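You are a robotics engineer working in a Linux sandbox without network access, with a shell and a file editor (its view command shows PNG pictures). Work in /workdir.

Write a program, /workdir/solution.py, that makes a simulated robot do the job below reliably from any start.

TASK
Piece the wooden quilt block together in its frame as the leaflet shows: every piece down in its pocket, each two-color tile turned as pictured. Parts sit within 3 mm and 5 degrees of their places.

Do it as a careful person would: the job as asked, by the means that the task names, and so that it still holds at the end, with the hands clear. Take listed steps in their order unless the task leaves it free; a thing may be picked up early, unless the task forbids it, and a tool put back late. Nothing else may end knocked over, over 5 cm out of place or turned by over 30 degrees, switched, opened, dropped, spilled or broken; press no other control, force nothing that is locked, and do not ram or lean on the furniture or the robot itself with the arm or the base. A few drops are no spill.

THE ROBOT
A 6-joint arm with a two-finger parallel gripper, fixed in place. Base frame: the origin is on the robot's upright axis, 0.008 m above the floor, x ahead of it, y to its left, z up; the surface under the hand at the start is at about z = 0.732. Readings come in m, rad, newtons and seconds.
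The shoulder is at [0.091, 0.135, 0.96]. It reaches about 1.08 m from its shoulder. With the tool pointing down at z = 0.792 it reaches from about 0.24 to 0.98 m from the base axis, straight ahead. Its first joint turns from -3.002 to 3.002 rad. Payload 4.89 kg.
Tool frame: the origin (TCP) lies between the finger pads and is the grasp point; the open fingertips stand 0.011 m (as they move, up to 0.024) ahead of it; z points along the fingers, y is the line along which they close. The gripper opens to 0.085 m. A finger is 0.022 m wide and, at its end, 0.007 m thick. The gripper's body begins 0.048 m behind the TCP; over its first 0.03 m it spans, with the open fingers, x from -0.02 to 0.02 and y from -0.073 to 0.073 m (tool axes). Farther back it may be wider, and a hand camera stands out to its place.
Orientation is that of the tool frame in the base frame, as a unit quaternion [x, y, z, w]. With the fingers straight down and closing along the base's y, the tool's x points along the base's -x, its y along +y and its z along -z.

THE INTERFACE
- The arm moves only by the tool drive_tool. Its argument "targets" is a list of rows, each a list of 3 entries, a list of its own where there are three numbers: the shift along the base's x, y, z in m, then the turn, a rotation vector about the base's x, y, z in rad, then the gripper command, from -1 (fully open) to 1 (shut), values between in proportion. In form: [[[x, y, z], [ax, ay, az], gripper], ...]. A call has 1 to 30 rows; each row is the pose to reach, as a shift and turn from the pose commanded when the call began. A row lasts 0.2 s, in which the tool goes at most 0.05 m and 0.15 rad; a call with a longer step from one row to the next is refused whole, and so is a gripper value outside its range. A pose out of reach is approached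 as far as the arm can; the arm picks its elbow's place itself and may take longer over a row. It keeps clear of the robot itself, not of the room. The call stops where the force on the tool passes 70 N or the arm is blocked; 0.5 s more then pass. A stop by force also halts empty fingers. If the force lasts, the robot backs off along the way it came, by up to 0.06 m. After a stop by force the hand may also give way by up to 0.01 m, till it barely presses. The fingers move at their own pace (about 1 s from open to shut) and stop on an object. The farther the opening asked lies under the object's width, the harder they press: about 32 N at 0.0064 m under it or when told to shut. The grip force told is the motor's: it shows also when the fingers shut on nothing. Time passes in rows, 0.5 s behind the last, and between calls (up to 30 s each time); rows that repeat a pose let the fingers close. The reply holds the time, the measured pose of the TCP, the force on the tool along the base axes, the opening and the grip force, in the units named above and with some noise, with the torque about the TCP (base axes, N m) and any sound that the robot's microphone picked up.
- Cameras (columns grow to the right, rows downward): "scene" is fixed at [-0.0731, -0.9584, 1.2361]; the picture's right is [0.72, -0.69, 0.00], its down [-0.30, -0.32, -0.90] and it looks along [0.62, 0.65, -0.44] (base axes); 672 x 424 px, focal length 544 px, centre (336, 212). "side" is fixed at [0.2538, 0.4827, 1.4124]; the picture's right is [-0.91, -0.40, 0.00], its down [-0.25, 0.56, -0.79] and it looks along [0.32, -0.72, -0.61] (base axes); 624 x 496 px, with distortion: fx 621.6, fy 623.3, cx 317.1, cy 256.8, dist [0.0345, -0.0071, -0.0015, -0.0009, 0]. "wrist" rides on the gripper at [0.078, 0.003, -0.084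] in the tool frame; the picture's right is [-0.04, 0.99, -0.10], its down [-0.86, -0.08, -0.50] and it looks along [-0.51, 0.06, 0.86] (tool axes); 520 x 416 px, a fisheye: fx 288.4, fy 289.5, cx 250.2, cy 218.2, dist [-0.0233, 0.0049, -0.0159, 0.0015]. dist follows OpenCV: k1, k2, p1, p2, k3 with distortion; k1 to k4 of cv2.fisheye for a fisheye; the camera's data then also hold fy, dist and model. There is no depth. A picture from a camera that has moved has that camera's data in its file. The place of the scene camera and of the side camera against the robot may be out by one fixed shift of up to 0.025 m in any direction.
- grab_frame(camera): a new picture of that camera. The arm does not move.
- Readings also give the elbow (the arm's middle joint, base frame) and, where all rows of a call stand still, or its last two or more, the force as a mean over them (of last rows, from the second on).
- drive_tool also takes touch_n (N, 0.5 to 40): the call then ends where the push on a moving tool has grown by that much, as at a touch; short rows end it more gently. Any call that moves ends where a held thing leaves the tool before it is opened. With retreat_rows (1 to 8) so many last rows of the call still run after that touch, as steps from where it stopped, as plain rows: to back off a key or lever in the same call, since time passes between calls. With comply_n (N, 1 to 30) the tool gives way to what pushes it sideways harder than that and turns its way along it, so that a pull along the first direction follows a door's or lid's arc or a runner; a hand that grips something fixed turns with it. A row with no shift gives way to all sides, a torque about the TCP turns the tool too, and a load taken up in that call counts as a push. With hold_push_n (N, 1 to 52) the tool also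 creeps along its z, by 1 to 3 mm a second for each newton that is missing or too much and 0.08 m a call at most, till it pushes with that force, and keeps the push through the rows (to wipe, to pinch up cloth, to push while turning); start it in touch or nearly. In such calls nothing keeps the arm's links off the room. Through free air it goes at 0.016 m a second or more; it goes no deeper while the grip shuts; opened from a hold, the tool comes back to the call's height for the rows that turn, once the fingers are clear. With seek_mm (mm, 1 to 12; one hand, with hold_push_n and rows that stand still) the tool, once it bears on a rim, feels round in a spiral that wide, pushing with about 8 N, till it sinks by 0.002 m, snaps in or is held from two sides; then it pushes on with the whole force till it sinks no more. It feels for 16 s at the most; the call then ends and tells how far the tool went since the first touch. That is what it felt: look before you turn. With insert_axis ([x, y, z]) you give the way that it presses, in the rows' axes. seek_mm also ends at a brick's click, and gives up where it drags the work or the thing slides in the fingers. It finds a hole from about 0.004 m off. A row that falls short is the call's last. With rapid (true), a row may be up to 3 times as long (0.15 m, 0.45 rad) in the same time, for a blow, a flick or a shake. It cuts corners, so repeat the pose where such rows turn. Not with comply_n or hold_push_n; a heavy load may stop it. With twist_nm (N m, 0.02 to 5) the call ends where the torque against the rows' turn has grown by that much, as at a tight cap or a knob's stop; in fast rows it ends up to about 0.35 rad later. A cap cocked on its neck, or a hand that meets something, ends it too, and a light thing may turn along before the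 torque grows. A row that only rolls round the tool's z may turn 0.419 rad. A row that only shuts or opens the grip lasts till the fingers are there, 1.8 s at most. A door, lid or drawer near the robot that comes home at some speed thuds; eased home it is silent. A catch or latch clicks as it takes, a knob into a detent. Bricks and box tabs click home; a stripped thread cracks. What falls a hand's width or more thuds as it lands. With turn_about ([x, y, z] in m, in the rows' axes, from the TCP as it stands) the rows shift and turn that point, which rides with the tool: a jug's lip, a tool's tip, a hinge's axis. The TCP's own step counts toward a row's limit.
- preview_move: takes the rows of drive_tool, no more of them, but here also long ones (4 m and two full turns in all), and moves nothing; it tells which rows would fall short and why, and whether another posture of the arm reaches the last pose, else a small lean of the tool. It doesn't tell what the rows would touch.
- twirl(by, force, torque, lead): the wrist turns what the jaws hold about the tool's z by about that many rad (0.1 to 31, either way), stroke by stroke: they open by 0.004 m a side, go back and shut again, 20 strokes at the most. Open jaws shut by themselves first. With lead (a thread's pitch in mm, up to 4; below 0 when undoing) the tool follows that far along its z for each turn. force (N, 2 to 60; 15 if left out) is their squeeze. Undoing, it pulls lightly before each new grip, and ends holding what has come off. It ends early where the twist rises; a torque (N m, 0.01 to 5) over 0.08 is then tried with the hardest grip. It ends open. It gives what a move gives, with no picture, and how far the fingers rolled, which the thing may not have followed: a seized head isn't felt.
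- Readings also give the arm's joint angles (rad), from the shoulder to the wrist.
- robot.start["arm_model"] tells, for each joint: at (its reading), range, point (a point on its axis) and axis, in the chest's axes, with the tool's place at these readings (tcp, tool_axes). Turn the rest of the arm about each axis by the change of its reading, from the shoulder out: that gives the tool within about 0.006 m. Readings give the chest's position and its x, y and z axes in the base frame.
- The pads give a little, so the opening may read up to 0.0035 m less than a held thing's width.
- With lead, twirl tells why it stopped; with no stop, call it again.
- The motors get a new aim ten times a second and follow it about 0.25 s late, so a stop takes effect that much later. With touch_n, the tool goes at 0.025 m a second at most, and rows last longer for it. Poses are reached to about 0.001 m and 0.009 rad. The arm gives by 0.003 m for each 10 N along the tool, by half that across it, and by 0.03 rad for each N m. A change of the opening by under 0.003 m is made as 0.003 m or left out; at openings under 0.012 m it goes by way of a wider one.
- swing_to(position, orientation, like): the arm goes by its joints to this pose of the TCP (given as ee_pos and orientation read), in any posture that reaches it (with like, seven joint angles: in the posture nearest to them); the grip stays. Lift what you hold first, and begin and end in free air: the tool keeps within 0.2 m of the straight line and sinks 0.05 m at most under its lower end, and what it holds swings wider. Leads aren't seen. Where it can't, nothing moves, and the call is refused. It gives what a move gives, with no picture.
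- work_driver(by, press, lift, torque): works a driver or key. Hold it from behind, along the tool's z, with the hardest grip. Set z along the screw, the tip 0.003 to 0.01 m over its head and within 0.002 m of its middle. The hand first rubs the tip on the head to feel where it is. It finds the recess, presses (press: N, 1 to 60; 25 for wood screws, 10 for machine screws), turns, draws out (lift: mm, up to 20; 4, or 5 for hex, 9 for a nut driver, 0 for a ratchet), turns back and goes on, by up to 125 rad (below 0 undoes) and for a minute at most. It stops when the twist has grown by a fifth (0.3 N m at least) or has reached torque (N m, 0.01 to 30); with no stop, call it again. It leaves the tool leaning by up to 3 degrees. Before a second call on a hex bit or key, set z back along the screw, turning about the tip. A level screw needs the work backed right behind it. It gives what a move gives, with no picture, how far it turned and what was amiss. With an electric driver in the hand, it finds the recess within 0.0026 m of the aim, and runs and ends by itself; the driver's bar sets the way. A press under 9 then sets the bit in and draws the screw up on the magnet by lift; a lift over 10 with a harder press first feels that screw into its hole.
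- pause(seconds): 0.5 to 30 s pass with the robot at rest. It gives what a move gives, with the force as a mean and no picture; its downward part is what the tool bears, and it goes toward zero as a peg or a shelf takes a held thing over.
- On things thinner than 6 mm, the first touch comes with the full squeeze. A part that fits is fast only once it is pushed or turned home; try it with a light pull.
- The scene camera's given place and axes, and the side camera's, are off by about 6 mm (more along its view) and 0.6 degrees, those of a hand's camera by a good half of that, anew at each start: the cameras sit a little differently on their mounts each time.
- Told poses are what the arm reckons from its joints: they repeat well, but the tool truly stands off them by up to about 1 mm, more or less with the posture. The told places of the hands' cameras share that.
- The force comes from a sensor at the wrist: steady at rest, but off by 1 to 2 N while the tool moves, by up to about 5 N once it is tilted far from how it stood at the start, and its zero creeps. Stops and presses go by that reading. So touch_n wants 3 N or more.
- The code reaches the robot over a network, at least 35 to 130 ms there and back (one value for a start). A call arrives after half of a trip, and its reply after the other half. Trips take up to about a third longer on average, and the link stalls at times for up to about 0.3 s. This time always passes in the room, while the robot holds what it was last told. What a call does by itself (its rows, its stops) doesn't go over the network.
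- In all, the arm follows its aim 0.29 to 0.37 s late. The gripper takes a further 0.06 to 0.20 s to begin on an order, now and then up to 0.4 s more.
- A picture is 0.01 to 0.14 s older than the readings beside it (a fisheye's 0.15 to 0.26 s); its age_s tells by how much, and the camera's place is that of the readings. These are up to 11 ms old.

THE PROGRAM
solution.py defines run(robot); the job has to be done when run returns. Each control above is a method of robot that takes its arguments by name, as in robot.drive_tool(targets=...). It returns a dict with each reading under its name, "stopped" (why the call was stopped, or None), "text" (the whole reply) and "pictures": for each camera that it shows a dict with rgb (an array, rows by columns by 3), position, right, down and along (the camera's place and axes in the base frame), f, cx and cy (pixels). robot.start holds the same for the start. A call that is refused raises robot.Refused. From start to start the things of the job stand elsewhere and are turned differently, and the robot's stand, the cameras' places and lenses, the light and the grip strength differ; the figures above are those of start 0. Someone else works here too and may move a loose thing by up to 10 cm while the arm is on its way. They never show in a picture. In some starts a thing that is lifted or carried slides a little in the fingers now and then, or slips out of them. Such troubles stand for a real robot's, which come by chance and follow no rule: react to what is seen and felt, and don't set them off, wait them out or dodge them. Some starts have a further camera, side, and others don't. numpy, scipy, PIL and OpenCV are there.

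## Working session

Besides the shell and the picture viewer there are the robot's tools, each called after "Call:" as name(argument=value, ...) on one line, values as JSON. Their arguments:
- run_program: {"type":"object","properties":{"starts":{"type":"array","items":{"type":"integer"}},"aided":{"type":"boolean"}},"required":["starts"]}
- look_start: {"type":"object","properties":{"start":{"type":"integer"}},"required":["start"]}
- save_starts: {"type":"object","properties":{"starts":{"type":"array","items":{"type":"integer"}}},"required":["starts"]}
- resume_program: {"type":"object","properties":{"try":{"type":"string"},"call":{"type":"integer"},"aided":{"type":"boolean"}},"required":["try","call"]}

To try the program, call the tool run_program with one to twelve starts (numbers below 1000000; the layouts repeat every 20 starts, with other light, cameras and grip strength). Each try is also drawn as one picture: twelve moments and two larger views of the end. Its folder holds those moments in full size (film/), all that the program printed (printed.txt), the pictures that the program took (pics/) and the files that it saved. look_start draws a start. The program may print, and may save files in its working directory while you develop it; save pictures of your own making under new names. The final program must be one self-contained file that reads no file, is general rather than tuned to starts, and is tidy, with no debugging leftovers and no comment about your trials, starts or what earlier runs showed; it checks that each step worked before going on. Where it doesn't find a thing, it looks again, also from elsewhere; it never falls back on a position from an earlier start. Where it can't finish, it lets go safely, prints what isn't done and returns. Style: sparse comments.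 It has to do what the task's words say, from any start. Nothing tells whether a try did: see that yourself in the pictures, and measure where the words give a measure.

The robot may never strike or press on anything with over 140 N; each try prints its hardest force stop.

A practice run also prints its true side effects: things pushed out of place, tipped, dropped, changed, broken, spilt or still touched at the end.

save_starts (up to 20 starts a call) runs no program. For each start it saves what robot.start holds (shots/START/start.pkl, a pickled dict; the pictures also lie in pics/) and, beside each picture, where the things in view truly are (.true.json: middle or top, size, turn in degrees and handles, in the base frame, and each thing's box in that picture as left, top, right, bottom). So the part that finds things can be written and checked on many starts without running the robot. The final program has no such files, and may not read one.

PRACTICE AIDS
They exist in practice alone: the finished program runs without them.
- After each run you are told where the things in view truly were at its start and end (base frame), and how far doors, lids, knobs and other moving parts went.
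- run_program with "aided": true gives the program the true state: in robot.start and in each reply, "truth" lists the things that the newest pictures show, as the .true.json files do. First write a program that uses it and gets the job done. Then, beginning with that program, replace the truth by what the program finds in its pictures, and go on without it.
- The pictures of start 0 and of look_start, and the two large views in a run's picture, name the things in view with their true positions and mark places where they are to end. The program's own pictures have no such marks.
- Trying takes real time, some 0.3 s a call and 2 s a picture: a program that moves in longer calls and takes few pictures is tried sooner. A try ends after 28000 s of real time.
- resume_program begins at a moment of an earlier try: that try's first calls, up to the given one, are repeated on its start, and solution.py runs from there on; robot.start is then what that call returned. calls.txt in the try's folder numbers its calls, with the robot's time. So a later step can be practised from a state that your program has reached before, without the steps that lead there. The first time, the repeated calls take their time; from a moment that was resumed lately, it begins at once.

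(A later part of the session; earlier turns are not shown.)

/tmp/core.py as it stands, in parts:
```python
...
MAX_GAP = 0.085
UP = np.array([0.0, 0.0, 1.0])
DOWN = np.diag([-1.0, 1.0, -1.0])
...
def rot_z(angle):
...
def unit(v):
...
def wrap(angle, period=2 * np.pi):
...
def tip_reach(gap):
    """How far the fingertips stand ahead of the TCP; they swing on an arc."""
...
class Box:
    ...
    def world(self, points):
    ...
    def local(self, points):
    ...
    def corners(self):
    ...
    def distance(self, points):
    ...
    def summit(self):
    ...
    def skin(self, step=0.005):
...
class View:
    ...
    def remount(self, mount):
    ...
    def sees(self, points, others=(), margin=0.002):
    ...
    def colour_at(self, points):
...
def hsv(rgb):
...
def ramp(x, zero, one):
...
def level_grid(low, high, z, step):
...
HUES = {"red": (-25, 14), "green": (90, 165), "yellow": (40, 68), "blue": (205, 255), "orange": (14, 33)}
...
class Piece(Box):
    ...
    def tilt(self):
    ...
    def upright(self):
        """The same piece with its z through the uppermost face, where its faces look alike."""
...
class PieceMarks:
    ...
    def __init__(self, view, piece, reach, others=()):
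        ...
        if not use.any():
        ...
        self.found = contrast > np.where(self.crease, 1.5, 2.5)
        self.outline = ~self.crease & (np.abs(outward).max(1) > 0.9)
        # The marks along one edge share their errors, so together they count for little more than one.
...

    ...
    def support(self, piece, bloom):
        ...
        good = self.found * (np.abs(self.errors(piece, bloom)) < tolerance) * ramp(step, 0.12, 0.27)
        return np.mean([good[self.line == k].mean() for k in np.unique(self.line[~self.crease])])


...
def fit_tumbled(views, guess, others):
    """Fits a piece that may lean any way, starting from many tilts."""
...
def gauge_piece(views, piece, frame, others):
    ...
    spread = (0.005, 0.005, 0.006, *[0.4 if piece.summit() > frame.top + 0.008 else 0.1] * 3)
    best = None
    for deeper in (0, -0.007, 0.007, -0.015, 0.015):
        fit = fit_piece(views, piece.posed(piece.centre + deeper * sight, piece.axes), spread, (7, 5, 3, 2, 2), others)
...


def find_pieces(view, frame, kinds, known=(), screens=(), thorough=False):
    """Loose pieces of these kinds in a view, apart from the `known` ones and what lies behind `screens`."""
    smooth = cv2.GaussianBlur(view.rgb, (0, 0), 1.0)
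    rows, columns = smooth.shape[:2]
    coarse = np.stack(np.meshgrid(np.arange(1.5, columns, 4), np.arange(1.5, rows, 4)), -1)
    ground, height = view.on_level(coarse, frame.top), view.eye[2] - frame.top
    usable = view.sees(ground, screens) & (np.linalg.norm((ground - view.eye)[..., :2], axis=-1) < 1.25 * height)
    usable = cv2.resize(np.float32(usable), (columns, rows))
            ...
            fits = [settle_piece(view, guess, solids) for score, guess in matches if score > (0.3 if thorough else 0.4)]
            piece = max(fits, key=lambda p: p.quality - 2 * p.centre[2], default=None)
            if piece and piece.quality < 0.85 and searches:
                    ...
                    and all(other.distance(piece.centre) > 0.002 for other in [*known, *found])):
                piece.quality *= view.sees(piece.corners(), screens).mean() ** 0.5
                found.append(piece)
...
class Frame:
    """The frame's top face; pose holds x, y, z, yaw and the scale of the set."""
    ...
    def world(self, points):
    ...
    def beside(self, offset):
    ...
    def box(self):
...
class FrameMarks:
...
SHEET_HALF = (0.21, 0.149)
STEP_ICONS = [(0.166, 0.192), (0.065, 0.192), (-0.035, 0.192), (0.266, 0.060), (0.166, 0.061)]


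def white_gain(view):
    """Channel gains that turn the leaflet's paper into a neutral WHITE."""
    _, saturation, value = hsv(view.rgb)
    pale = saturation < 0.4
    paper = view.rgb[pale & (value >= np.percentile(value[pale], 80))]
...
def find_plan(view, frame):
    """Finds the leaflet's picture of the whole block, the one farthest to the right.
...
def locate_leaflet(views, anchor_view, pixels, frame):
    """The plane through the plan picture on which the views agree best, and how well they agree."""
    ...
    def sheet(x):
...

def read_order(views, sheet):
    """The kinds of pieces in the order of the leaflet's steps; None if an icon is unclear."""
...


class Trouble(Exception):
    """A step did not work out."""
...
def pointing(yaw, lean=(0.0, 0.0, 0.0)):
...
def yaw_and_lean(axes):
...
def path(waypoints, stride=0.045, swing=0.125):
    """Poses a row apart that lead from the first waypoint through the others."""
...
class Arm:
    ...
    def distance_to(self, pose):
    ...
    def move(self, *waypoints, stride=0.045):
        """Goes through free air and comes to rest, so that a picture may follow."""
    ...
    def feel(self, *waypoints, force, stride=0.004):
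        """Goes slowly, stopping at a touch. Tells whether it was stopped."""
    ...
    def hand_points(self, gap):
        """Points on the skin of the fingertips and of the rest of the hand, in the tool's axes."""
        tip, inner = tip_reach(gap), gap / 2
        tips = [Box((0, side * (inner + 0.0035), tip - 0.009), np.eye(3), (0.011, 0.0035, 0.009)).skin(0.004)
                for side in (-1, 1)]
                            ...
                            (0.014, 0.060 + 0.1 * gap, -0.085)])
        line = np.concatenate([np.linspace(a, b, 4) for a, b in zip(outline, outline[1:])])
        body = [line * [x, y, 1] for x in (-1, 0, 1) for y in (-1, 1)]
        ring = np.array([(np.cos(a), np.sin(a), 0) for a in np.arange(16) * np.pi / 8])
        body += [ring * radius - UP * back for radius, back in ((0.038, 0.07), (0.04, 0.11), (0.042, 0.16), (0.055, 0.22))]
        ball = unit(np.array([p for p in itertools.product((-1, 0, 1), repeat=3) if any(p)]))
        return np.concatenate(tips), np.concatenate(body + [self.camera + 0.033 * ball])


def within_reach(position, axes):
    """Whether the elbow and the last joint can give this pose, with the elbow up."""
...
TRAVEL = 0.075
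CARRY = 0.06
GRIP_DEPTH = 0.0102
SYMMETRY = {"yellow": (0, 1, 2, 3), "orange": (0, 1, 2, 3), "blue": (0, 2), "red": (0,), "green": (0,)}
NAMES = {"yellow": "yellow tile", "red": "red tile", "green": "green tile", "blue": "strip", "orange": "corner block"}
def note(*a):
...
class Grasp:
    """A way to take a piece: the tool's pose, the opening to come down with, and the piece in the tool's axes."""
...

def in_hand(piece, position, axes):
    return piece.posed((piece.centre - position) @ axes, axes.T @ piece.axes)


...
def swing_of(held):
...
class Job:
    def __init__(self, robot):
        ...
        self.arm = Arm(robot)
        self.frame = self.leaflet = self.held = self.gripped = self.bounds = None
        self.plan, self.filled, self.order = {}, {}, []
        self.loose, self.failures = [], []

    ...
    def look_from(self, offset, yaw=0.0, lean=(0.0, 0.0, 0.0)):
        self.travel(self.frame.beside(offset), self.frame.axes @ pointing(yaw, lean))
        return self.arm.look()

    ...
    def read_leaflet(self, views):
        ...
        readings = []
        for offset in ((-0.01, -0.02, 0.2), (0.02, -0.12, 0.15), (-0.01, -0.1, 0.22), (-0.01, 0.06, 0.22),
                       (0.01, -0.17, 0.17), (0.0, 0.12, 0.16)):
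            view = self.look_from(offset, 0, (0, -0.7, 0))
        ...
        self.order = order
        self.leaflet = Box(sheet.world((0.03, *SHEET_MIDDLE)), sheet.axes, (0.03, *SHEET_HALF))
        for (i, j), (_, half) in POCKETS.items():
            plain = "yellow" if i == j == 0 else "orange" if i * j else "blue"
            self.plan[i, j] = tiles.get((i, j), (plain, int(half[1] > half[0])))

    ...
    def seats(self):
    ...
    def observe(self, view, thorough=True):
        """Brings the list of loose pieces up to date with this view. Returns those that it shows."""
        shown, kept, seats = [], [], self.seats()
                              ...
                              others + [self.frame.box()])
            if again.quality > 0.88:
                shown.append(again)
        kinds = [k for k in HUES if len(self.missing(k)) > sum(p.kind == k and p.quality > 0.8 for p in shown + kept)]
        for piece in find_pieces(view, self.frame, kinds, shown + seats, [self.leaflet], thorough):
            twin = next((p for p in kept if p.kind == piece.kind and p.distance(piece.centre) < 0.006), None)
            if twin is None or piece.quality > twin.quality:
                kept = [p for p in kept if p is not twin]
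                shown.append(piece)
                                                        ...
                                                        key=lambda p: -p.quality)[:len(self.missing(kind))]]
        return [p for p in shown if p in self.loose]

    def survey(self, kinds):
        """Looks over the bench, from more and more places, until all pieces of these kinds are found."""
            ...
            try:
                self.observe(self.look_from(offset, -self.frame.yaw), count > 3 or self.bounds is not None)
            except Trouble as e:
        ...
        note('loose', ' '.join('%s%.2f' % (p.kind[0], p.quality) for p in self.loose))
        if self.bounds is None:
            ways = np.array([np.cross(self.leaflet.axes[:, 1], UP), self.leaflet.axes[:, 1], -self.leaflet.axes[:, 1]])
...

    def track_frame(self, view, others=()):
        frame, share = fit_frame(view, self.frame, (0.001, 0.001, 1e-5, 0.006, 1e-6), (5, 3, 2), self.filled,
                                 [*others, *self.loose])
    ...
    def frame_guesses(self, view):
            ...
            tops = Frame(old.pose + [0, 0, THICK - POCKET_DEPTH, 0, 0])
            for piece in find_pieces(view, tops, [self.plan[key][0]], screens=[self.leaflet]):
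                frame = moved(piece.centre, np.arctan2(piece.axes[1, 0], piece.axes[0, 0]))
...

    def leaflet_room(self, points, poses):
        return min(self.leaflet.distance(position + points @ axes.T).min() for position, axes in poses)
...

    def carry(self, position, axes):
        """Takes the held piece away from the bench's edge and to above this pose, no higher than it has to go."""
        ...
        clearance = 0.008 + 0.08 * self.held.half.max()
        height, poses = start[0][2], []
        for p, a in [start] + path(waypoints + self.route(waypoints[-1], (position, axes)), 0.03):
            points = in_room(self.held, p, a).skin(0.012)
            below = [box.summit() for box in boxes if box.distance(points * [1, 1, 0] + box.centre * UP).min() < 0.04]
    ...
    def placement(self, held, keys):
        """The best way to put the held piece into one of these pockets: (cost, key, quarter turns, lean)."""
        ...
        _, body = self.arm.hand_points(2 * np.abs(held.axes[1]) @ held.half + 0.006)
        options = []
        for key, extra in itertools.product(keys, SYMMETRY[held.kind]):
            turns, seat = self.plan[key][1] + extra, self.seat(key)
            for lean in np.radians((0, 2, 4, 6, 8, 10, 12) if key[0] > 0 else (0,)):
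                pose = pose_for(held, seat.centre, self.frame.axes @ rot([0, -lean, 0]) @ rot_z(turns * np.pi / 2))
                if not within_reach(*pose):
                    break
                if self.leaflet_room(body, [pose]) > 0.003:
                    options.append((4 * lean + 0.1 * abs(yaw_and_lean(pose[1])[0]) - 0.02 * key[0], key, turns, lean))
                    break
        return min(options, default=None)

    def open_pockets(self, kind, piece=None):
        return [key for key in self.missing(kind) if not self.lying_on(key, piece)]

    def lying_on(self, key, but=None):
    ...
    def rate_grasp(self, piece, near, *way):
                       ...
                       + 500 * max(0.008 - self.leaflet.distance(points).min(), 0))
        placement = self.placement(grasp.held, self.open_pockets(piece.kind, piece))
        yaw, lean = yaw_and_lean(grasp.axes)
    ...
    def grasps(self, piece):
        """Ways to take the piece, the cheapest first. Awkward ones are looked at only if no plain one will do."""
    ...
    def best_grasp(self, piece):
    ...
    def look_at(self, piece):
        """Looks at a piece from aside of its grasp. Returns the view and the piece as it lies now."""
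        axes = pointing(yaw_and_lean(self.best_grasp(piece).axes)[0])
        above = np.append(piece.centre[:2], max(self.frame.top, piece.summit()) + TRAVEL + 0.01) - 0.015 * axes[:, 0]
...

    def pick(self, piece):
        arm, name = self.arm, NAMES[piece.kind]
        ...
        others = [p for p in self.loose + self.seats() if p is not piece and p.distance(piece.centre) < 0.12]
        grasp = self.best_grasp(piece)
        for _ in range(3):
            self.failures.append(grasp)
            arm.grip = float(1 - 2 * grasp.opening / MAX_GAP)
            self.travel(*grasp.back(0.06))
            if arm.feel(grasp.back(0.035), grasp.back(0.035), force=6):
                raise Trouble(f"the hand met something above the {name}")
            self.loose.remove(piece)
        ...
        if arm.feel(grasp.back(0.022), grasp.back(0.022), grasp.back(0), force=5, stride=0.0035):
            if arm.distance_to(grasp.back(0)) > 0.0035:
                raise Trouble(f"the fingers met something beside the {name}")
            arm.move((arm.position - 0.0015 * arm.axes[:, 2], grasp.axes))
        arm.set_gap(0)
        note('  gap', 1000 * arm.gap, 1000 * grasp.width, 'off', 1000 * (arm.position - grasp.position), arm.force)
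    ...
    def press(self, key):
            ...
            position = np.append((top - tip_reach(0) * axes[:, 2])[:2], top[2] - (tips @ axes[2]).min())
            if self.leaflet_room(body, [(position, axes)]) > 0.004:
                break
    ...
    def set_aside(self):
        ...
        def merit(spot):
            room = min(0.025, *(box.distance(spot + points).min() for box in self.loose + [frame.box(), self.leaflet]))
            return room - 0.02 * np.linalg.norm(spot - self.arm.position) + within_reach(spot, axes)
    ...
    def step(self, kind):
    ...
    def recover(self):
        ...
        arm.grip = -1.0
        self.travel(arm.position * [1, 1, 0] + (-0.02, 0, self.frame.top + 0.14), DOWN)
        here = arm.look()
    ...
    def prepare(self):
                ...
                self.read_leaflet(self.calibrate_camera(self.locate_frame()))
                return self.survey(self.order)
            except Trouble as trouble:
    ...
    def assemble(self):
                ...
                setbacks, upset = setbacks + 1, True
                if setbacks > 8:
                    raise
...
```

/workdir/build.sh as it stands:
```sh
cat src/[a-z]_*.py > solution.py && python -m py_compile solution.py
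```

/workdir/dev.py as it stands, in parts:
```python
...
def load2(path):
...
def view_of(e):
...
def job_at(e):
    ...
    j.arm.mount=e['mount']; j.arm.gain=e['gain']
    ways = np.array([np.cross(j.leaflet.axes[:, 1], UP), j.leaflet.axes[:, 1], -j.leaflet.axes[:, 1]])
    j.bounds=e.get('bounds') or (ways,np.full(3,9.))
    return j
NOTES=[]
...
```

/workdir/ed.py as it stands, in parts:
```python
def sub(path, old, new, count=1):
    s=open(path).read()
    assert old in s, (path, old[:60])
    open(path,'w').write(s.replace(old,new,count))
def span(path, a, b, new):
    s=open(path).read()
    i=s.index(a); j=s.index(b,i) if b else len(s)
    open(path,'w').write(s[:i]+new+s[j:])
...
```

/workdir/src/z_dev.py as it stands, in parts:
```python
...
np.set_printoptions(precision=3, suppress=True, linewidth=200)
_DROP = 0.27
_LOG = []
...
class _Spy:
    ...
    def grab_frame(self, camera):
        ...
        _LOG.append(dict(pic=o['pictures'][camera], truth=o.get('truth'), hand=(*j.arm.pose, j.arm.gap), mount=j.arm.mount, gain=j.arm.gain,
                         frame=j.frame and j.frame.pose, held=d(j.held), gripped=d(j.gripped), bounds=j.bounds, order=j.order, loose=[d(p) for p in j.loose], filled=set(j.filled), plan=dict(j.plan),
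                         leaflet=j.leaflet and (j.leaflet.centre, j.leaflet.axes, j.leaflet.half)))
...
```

```bash
cd /workdir && cp -r src /tmp/src_009 && cat > /tmp/e1.py <<'E'
from ed import *
# --- order
span(D,'def read_order(views, sheet):',None,'''def icon_mismatch(view, sheet, icon):
    """How unlike each kind of piece a step's icon looks; None if the view does not show all of it."""
    y, z = np.meshgrid(np.linspace(-0.013, 0.013, 18) + icon[0], np.linspace(-0.011, 0.011, 18) + icon[1])
    points = sheet.world(np.stack([0 * y, y, z], -1))
    if not view.sees(points).all():
        return None
    rgb = view.colour_at(points)
    rgb = rgb / (np.percentile(np.concatenate([rgb[0], rgb[-1], rgb[:, 0], rgb[:, -1]]), 65, axis=0) + 1)
    ink = 1 - rgb.min(-1)
    inked = ink >= 0.6 * ink.max()
    look = np.array([hsv(rgb[inked].mean(0))[0], inked.mean()])
    return {kind: min(np.linalg.norm((look - usual) / (20, 0.1)), 4) for kind, usual in ICON_LOOKS.items()}


def read_order(views, sheet):
    """The kinds of pieces in the order of the leaflet's steps; None if the icons are unclear."""
    steps = []
    for icon in STEP_ICONS:
        readings = list(filter(None, (icon_mismatch(view, sheet, icon) for view in views)))
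        steps.append({kind: min((reading[kind] for reading in readings), default=4) for kind in HUES})
    order = min(itertools.permutations(HUES), key=lambda kinds: sum(step[k] for step, k in zip(steps, kinds)))
    return list(order) if sum(step[k] < 1.2 for step, k in zip(steps, order)) >= 4 else None


def surroundings(foot):
    return [Box(foot.world(np.add(low, high) / 2), foot.axes, np.subtract(high, low) / 2) for low, high in KEEP_OUT]


''')
sub(D,'''(0.166, 0.061)]
''','''(0.166, 0.061)]
# The hue of each piece's icon, and the share of the icon that its colour fills.
ICON_LOOKS = {"red": (3, 0.33), "green": (113, 0.33), "yellow": (44, 0.59), "blue": (228, 0.12), "orange": (18, 0.54)}
# Room left to the wall, its shelf and the things at the bench's ends: boxes (ahead, left, up) from the leaflet's foot.
KEEP_OUT = [((0.114, -1, -1), (1, 1, 1)), ((-0.04, -1, 0.45), (1, 1, 1)), ((-0.42, -1, -1), (1, -0.525, 1)),
            ((-0.42, 0.66, -1), (1, 1, 1)), ((-0.27, 0.46, -1), (-0.13, 0.66, 0.08))]
''')
# --- hand model
span(E,'        tips = [Box((0, side','        line = np.concatenate','''        tips = [Box((0, side * (inner + thick / 2), tip - back - 0.009), np.eye(3), (0.011, thick / 2, 0.009)).skin(0.004)
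                for side in (-1, 1) for thick, back in ((0.007, 0), (0.0123, 0.006))]
        outline = np.array([(0.011, inner + 0.015, tip - 0.024), (0.012, inner + 0.017, tip - 0.038),
                            (0.014, inner + 0.031, tip - 0.047), (0.014, 0.063 + 0.1 * gap, -0.062),
                            (0.014, 0.065 + 0.06 * gap, -0.072), (0.014, 0.060 + 0.1 * gap, -0.085)])
''')
sub(E,'''        body += [ring * radius - UP * back for radius, back in ((0.038, 0.07), (0.04, 0.11), (0.042, 0.16), (0.055, 0.22))]
''','''        body += [ring * radius - UP * back
                 for radius, back in ((0.038, 0.07), (0.04, 0.11), (0.042, 0.16), (0.055, 0.22), (0.045, 0.3))]
''')
# --- pieces
sub(C,'''        self.outline = ~self.crease''','''        self.on_top = self.points[:, 2] > 0.8 * piece.half[2]
        self.outline = ~self.crease''')
sub(C,'''        return np.mean([good[self.line == k].mean() for k in np.unique(self.line[~self.crease])])
''','''        whole, top = ([good[self.line == k].mean() for k in np.unique(self.line[use])] for use in (~self.crease, self.on_top))
        # Sides in deep shadow show no outline; then that of the top has to do.
        return max(np.mean(whole), 0.8 * np.prod(top) * (len(top) > 3))
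''')
span(C,'''            piece = max(fits, key=lambda p: p.quality - 2''','''                piece.quality *= view''','''            if fits and searches and not any(p.quality > 0.85 for p in filter(possible, fits)):
                searches -= 1
                tumbled = fit_tumbled([view], matches[len(matches) // 2][1], solids)
                fits += [tumbled] * all(tumbled.quality > max(p.quality + 0.1, 0.7) for p in filter(possible, fits))
            piece = max(filter(possible, fits), key=lambda p: p.quality - 2 * p.centre[2], default=None)
            if piece:
''')
sub(C,'''`screens`."""
''','''`screens`."""
    def possible(fit):
        return (fit.quality > 0.5 and -0.03 < fit.centre[2] - frame.top < 0.04
                and all(other.distance(fit.centre) > 0.002 for other in [*known, *found]))

''')
sub(C,'''                fits += [tumbled] * all(tumbled.quality > max(p.quality + 0.1, 0.7) for p in filter(possible, fits))
''','''                if tumbled.quality > max([0.7] + [p.quality + 0.1 for p in filter(possible, fits)]):
                    fits.append(tumbled)
''')
# --- job
sub(F,'''        self.frame = self.leaflet = self.held = self.gripped = self.bounds = None
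''','''        self.frame = self.leaflet = self.foot = self.held = self.gripped = None
''')
sub(F,'self.loose, self.failures = [], []','self.loose, self.furniture, self.failures = [], [], []')
sub(F,'''        self.travel(self.frame.beside(offset), self.frame.axes @ pointing(yaw, lean))
''','''        self.travel(*self.clear_pose(self.frame.beside(offset), self.frame.axes @ pointing(yaw, lean)))
''')
sub(F,'''((-0.01, -0.02, 0.2), (0.02, -0.12, 0.15), (-0.01, -0.1, 0.22), (-0.01, 0.06, 0.22),
                       (0.01, -0.17, 0.17), (0.0, 0.12, 0.16))''','''((-0.01, -0.02, 0.2), (0.0, -0.16, 0.2), (-0.01, 0.06, 0.22), (0.02, -0.12, 0.15),
                       (-0.01, -0.1, 0.22), (0.0, 0.12, 0.18))''')
sub(F,'''(0.03, *SHEET_HALF))
''','''(0.03, *SHEET_HALF))
        self.foot = Box(self.leaflet.world((-0.03, 0, -SHEET_HALF[1])), rot_z(np.arctan2(*sheet.axes[1::-1, 0])), np.zeros(3))
        self.furniture = [self.leaflet, *surroundings(self.foot)]
''')
sub(F,''' up to date with this view. Returns those that it shows."""''',''' up to date with this view."""''')
sub(F,'''            if again.quality > 0.88:
                shown.append(again)
''','''            if again.quality > 0.65:
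                (shown if again.quality > 0.88 else kept).append(again)
''')
sub(F,'''            twin = next((p for p in kept if p.kind == piece.kind and p.distance(piece.centre) < 0.006), None)
            if twin is None or piece.quality > twin.quality:
''','''            sight = piece.centre + np.linspace(-0.025, 0.025, 11)[:, None] * unit(piece.centre - view.eye)
            twin = next((p for p in kept if p.kind == piece.kind and p.distance(sight).min() < 0.002), None)
            if twin is None or piece.quality > twin.quality + 0.05:
''')
sub(F,'''        return [p for p in shown if p in self.loose]
''','')
sub(F,'def survey(self, kinds):','def survey(self, kinds, thorough=True):')
sub(F,'count > 3 or self.bounds is not None','thorough or count > 3')
span(F,'        if self.bounds is None:','\n    def track_frame','')
sub(F,'return self.survey(self.order)','return self.survey(self.order, thorough=False)')
span(F,'    def leaflet_room(','    def carry(','''    def room(self, points, poses):
        """How far these points of the hand stay from the leaflet and the furniture in these poses."""
        points = np.concatenate([position + points @ axes.T for position, axes in poses])
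        return min((box.distance(points).min() for box in self.furniture), default=1.0)

    def clear_pose(self, position, axes):
        """The nearest pose at this height in which the open hand has room to spare."""
        points = np.concatenate(self.arm.hand_points(MAX_GAP))
        for shift in sorted(level_grid((-0.15, -0.1), (0.001, 0.101), 0, 0.01).reshape(-1, 3), key=np.linalg.norm):
            if self.room(points, [(position + shift, axes)]) > BERTH:
                return position + shift, axes
        raise Trouble("there is no room for the hand")

    def route(self, start, end, points):
        """Waypoints from start to end that keep these points of the hand off the leaflet and the furniture."""
        def drawn_in(position, axes):
            return self.foot.world(np.clip(self.foot.local(position), (-1, gap - 0.48, -1), (-gap, 0.48 - gap, 1))), axes

        wanted, route = min(BERTH, self.room(points, [start, end]) - 0.001), [end]
        for gap in (0.08, 0.11, 0.15):
            if self.room(points, path([start] + route, 0.01)) >= wanted:
                break
            route = [drawn_in(*start), drawn_in(*end), end]
        return route

    def travel(self, position, axes):
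        """Takes the hand to this pose, by feel where the way ends close to the furniture."""
        points = np.concatenate([*self.arm.hand_points(self.arm.gap)] + ([self.held.skin()] if self.held else []))
        poses = path([self.arm.aim] + self.route(self.arm.aim, (position, axes), points))
        free = len(poses)
        while free and self.room(points, [poses[free - 1]]) < BERTH - 0.003:
            free -= 1
        if free:
            self.arm.move(*poses[:free])
        if poses[free:] and self.arm.feel(*poses[free:], force=10):
            raise Trouble("the hand touched something on its way")

''')
sub(F,'''        height, poses = start[0][2], []
        for p, a in [start] + path(waypoints + self.route(waypoints[-1], (position, axes)), 0.03):
''','''        hand = np.concatenate([*self.arm.hand_points(self.arm.gap), self.held.skin()])
        height, poses = start[0][2], []
        for p, a in [start] + path(waypoints + self.route(waypoints[-1], (position, axes), hand), 0.02):
''')
sub(F,'CARRY = 0.06\n','CARRY = 0.06\nBERTH = 0.02\n')
sub(F,'self.leaflet_room(body, [pose]) > 0.003','self.room(body, [pose]) > 0.003')
sub(F,'self.leaflet_room(body, [(position, axes)]) > 0.004','self.room(body, [(position, axes)]) > 0.004')
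span(F,'''        best = None
        for spare in''','        placement = self.placement(grasp.held','''        options = []
        for spare in (0.007, 0.005, 0.0035, 0.0025, 0.0017):
            grasp = Grasp(piece, *way, spare)
            tips, body = (grasp.position + part @ grasp.axes.T for part in self.arm.hand_points(grasp.opening))
            approach = np.concatenate([tips - back * grasp.axes[:, 2] for back in (0.007, 0.028)] + [body])
            room = min(spare, *(box.distance(approach).min() for box in near))
            shallow = ramp(min(box.distance(tips).min() for box in near), 0.0015, 0)
            options.append((tightness(room) + 0.8 * shallow, -room, grasp, tips, body))
            if room >= spare and not shallow:
                break
        risk, _, grasp, tips, body = min(options, key=lambda option: option[:2])
        ground = min(tips[:, 2].min() - piece.corners()[:, 2].min() + 0.002, body[:, 2].min() - self.frame.foot)
        berth = self.room(np.concatenate(self.arm.hand_points(grasp.opening)), [grasp.back(0), grasp.back(0.06)])
        grasp.risk += max(risk, tightness(ground)) + 0.5 * ramp(berth, 0.025, 0.008) + 500 * max(0.008 - berth, 0)
''')
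sub(F,'''def in_hand(piece''','''def tightness(room):
    return 1.5 * ramp(room, 0.004, 0.001) + 1000 * max(0.001 - room, 0)


def in_hand(piece''')
span(F,'''        axes = pointing(yaw_and_lean(self.best_grasp''','''    def pick(''','''        self.failures.append(self.best_grasp(piece))
        axes = pointing(yaw_and_lean(self.failures[-1].axes)[0])
        above = np.append(piece.centre[:2], max(self.frame.top, piece.summit()) + TRAVEL + 0.01) - 0.015 * axes[:, 0]
        middle = self.frame.beside((-0.05, 0, 0))
        spot = min((above + aside * axes[:, 1] for aside in (-0.06, 0.06)), key=lambda p: np.linalg.norm(p - middle)
                   + (not within_reach(p, axes)) + 5 * np.linalg.norm(self.clear_pose(p, axes)[0] - p))
        self.arm.grip = -1.0
        self.travel(*self.clear_pose(spot, axes))
        view = self.arm.look()
        piece.quality = 0.3
        self.observe(view)
        self.loose = [p for p in self.loose if p is not piece]
        again = min((p for p in self.loose if p.kind == piece.kind and piece.distance(p.centre) < 0.012),
                    key=lambda p: np.linalg.norm(p.centre - piece.centre), default=None)
        note('pick', piece.kind, piece.centre, again and 1000 * (again.centre - piece.centre), again and again.quality)
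        if again is None:
            raise Trouble(f"the {NAMES[piece.kind]} is not where it was")
        self.failures.pop()
        return view, again

    def nudge(self, piece):
        """Pushes a piece a little way with shut fingers, if there is room for it so as to set it upright."""
        arm, options = self.arm, []
        points = np.concatenate(arm.hand_points(0))
        near = [box for box in self.loose + self.seats() if box is not piece] + [self.frame.box()] + self.furniture
        for turns, depth in itertools.product(range(4), (0.005, 0.01)):
            way = unit(piece.axes @ rot_z(turns * np.pi / 2)[:, 0] * [1, 1, 0])
            axes = pointing(wrap(np.arctan2(way[1], way[0]) + np.pi / 2, np.pi))
            touch = np.append(piece.centre[:2], piece.summit() - depth + tip_reach(0))
            touch -= way * (np.abs(way @ piece.axes) @ piece.half + 0.007)
            start, end = touch - 0.008 * way, touch + 0.018 * way
            room = min(box.distance(p + points @ axes.T).min() for box in near for p in (start, touch, end))
            if room > 0.001 and within_reach(start, axes):
                options.append((way @ piece.axes[:, 2] - 0.1 * way[0] - depth, start, end, axes))
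        if options:
            _, start, end, axes = min(options, key=lambda option: option[0])
            note('nudge', start, end)
            arm.grip = 1.0
            self.travel(start + 0.04 * UP, axes)
            arm.feel((start, axes), (start, axes), (end, axes), force=6, stride=0.002)

''')
sub(F,'''        grasp = self.best_grasp(piece)
        for _ in range(3):
''','''        grasp = self.best_grasp(piece)
        if sum(piece.distance(failure.position) < 0.025 for failure in self.failures) % 3 == 2:
            self.failures.append(grasp)
            self.nudge(piece)
            raise Trouble(f"the {name} lies awkwardly")
        for _ in range(3):
''')
sub(F,'''arm.distance_to(grasp.back(0)) > 0.0035:''','''arm.distance_to(grasp.back(0)) > 0.0058:''')
sub(F,'''            arm.move((arm.position - 0.0015 * arm.axes[:, 2], grasp.axes))
''','''            arm.move((arm.position - (0.0015 if grasp.width > 0.03 else 0.0005) * arm.axes[:, 2], grasp.axes))
''')
sub(F,'self.loose + [frame.box(), self.leaflet]))','self.loose + [frame.box()] + self.furniture))')
sub(F,'''self.travel(arm.position * [1, 1, 0] + (-0.02, 0, self.frame.top + 0.14), DOWN)''','''self.travel(*self.clear_pose(arm.position * [1, 1, 0] + (-0.02, 0, self.frame.top + 0.14), DOWN))''')
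sub(F,'setbacks > 8','setbacks > 12')
sub(Z,'bounds=j.bounds, ','')
span('/workdir/dev.py','    ways = np.array','    return j','''    j.foot=Box(j.leaflet.world((-0.03,0,-SHEET_HALF[1])),rot_z(np.arctan2(*j.leaflet.axes[1::-1,0])),np.zeros(3)); j.furniture=[j.leaflet,*surroundings(j.foot)]
''')
E
PYTHONPATH=/workdir python /tmp/e1.py && sh build.sh && grep -n "leaflet_room\|bounds" src/*.py; cat > t27.py <<'E'
from dev import *
import re
# plan check: best grasp and look spot for each piece after the first survey
for run in sorted(glob.glob('runs/00[6789]_start*')):
    L,C=load2(run); i=next((int(l.split()[2][1:]) for l in open(run+'/notes.txt') if ' pick ' in l),None)
    if i is None: continue
    j=job_at(L[i]); t=time.time(); out=[]
    for p in j.loose:
        G=j.grasps(p)
        if not G: out.append(p.kind+' NONE'); continue
        g=G[0]; pts=np.concatenate(j.arm.hand_points(g.opening)); b=j.room(pts,[g.back(0),g.back(.06)])
        if g.cost>1.0 or b<0.012: out.append('%s(%.2f,%.2f) c%.1f r%.1f y%.0f p%.0f b%.0f'%(p.kind[0],*j.foot.local(p.centre)[:2],g.cost,g.risk,np.degrees(yaw_and_lean(g.axes)[0]),np.degrees(swing_of(g.held)),1000*b))
    print(run[5:],'%.1fs'%(time.time()-t),' | '.join(out))
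E
python t27.py
```

```text
006_start1 0.9s 
006_start19 1.5s g(0.06,0.29) c3.8 r3.7 y19 p0 b4
006_start2 0.8s r(-0.33,0.03) c2.9 r0.9 y12 p-20 b211 | y(-0.12,0.42) c0.5 r0.4 y-17 p0 b12
006_start7 0.6s 
007_start10 1.8s o(-0.20,-0.15) c3.6 r3.5 y-71 p0 b128
007_start2 1.1s r(-0.33,0.03) c3.0 r0.9 y12 p-20 b205
007_start4 1.1s 
007_start6 1.1s 
007_start8 0.9s o(-0.22,0.49) c24.8 r24.7 y78 p-0 b-40
007_start9 1.0s r(-0.32,0.04) c3.0 r0.9 y13 p-20 b197
008_start1 0.8s 
008_start11 0.6s 
008_start13 0.8s 
008_start14 2.1s 
008_start15 0.8s 
008_start17 0.9s r(-0.23,0.41) c3.5 r1.3 y-50 p-20 b11
008_start18 1.2s g(0.01,0.25) c3.2 r3.2 y-22 p10 b3
008_start7 0.9s 
009_start20 0.8s 
009_start23 1.1s g(0.05,0.28) c1.0 r0.9 y-23 p10 b10
009_start25 1.8s r(-0.18,0.41) c1.1 r0.9 y-55 p-10 b10 | g(0.01,0.27) c1.1 r0.7 y-70 p10 b15 | o(-0.03,-0.14) c1.6 r1.6 y-23 p0 b13
009_start28 0.6s 
009_start32 0.5s r(-0.21,0.41) c0.6 r0.4 y-68 p-0 b11
009_start36 1.5s g(-0.17,0.41) c0.7 r0.5 y72 p0 b9 | o(-0.30,-0.11) c1.9 r1.9 y11 p-0 b185
009_start39 1.5s g(0.05,0.29) c1.6 r1.5 y18 p-0 b6
```

```bash
cd /workdir && cat > /tmp/e2.py <<'E'
from ed import *
sub(F,'shown + seats, [self.leaflet], thorough','shown + seats, self.furniture, thorough')
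sub(F,'screens=[self.leaflet]','screens=self.furniture')
sub(E,'(0.055, 0.22)','(0.05, 0.22)')
sub(Z,'_DROP = 0.27','_DROP = 0.22')
E
PYTHONPATH=/workdir python /tmp/e2.py && sh build.sh; cat > t21.py <<'E'
from dev import *
for run in sorted(glob.glob(sys.argv[1])):
    L,_=load2(run); n=int(next(l for l in open(run+'/notes.txt') if 'sheet' in l).split()[2][1:])
    fr=Frame(L[8]['frame']); vs=[view_of(e) for e in L[:n+1]]
    for v in vs[:8]: v.remount(L[8]['mount']); v.rgb=v.rgb*L[8]['gain']
    px=find_plan(vs[n],fr); sheet,a=locate_leaflet([vs[2]]+vs[6:],vs[n],px,fr)
    R=[[icon_mismatch(v,sheet,ic) for v in vs[7:]] for ic in STEP_ICONS]
    print(run[5:],'%.2f'%a,''.join(k[0] for k in read_order(vs[7:],sheet) or '-'),' | '.join(' '.join('%s%.1f'%(min(r,key=r.get)[0],min(r.values())) if r else '--' for r in rr) for rr in R))
E
python t21.py 'runs/00[89]_start*'; cat > t24.py <<'E'
from dev import *
for run,idx in (('009_start39',(136,141)),('009_start36',(166,))):
  L,C=load2('runs/'+run)
  for i in idx:
    e=L[i]; v=view_of(e); j=job_at(e); j.observe(v); print([(p.centre,round(p.quality,2),round(np.degrees(p.tilt()))) for p in j.loose])
E
python t24.py
```

```text
008_start1 0.99 yrgbo y0.1 -- | r0.3 -- | -- -- | b0.4 b0.2 | o0.2 --
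008_start11 0.93 - y0.3 -- | -- -- | -- -- | b0.4 b0.2 | o0.2 --
008_start13 0.95 ygrbo y0.2 -- | g0.2 -- | -- -- | b0.2 b0.2 | o0.2 --
008_start14 0.93 ygrbo y0.2 -- | g0.4 -- | -- -- | b0.3 b0.5 | o0.2 --
008_start15 0.97 yrgbo y0.6 -- | r0.5 -- | -- -- | b0.3 b0.3 | o0.3 o0.4
008_start17 0.97 ygrbo y0.5 -- | g0.2 -- | -- -- | b0.3 b0.3 | o0.3 --
008_start18 0.97 ygrbo y0.3 -- | g0.3 -- | -- -- | b0.4 b0.5 | o0.4 --
008_start7 0.98 ygrbo y0.3 -- | g0.2 -- | -- -- | b0.1 b0.1 | o0.4 --
009_start20 0.98 ygrbo y0.3 -- | g0.3 g0.3 | -- r0.3 | b0.2 b0.1 | o0.4 --
009_start23 0.97 ygrbo y0.2 -- | g0.2 -- | -- -- | b0.2 b0.1 | o0.1 o0.0
009_start25 0.99 ygrbo y0.2 -- | g0.5 -- | -- -- | b0.2 b0.3 | o0.3 --
009_start28 0.96 ygrbo y0.3 -- | g0.2 -- | r0.5 -- | b0.2 b0.1 | o0.5 o0.5
009_start31 0.95 - y0.1 -- | -- -- | -- -- | b0.1 b0.4 | o0.4 --
009_start32 0.95 ygrbo y0.3 -- | g0.1 g0.1 | -- r0.2 | b0.1 b0.2 | o0.2 --
009_start36 0.97 yrgbo y0.0 -- | r0.1 r0.1 | -- g0.2 | b0.2 b0.1 | o0.1 --
009_start39 0.93 ygrbo y0.3 -- | g0.3 -- | -- -- | b0.1 b0.3 | o0.1 --
[(array([ 0.6083, -0.085 ,  0.7769]), np.float64(1.0), 0), (array([ 0.4068, -0.34  ,  0.7459]), np.float64(1.0), 0), (array([ 0.5909, -0.3634,  0.7468]), np.float64(1.0), 0)]
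[(array([ 0.6085, -0.0844,  0.7761]), np.float64(1.0), 0), (array([ 0.4065, -0.3414,  0.7459]), np.float64(0.89), 1), (array([ 0.5911, -0.3668,  0.745 ]), np.float64(0.83), 46)]
[(array([ 0.3872, -0.4045,  0.7604]), np.float64(1.0), 2), (array([ 0.3308, -0.3168,  0.7602]), np.float64(0.92), 0), (array([ 0.3347, -0.3538,  0.7608]), np.float64(0.83), 1)]
```

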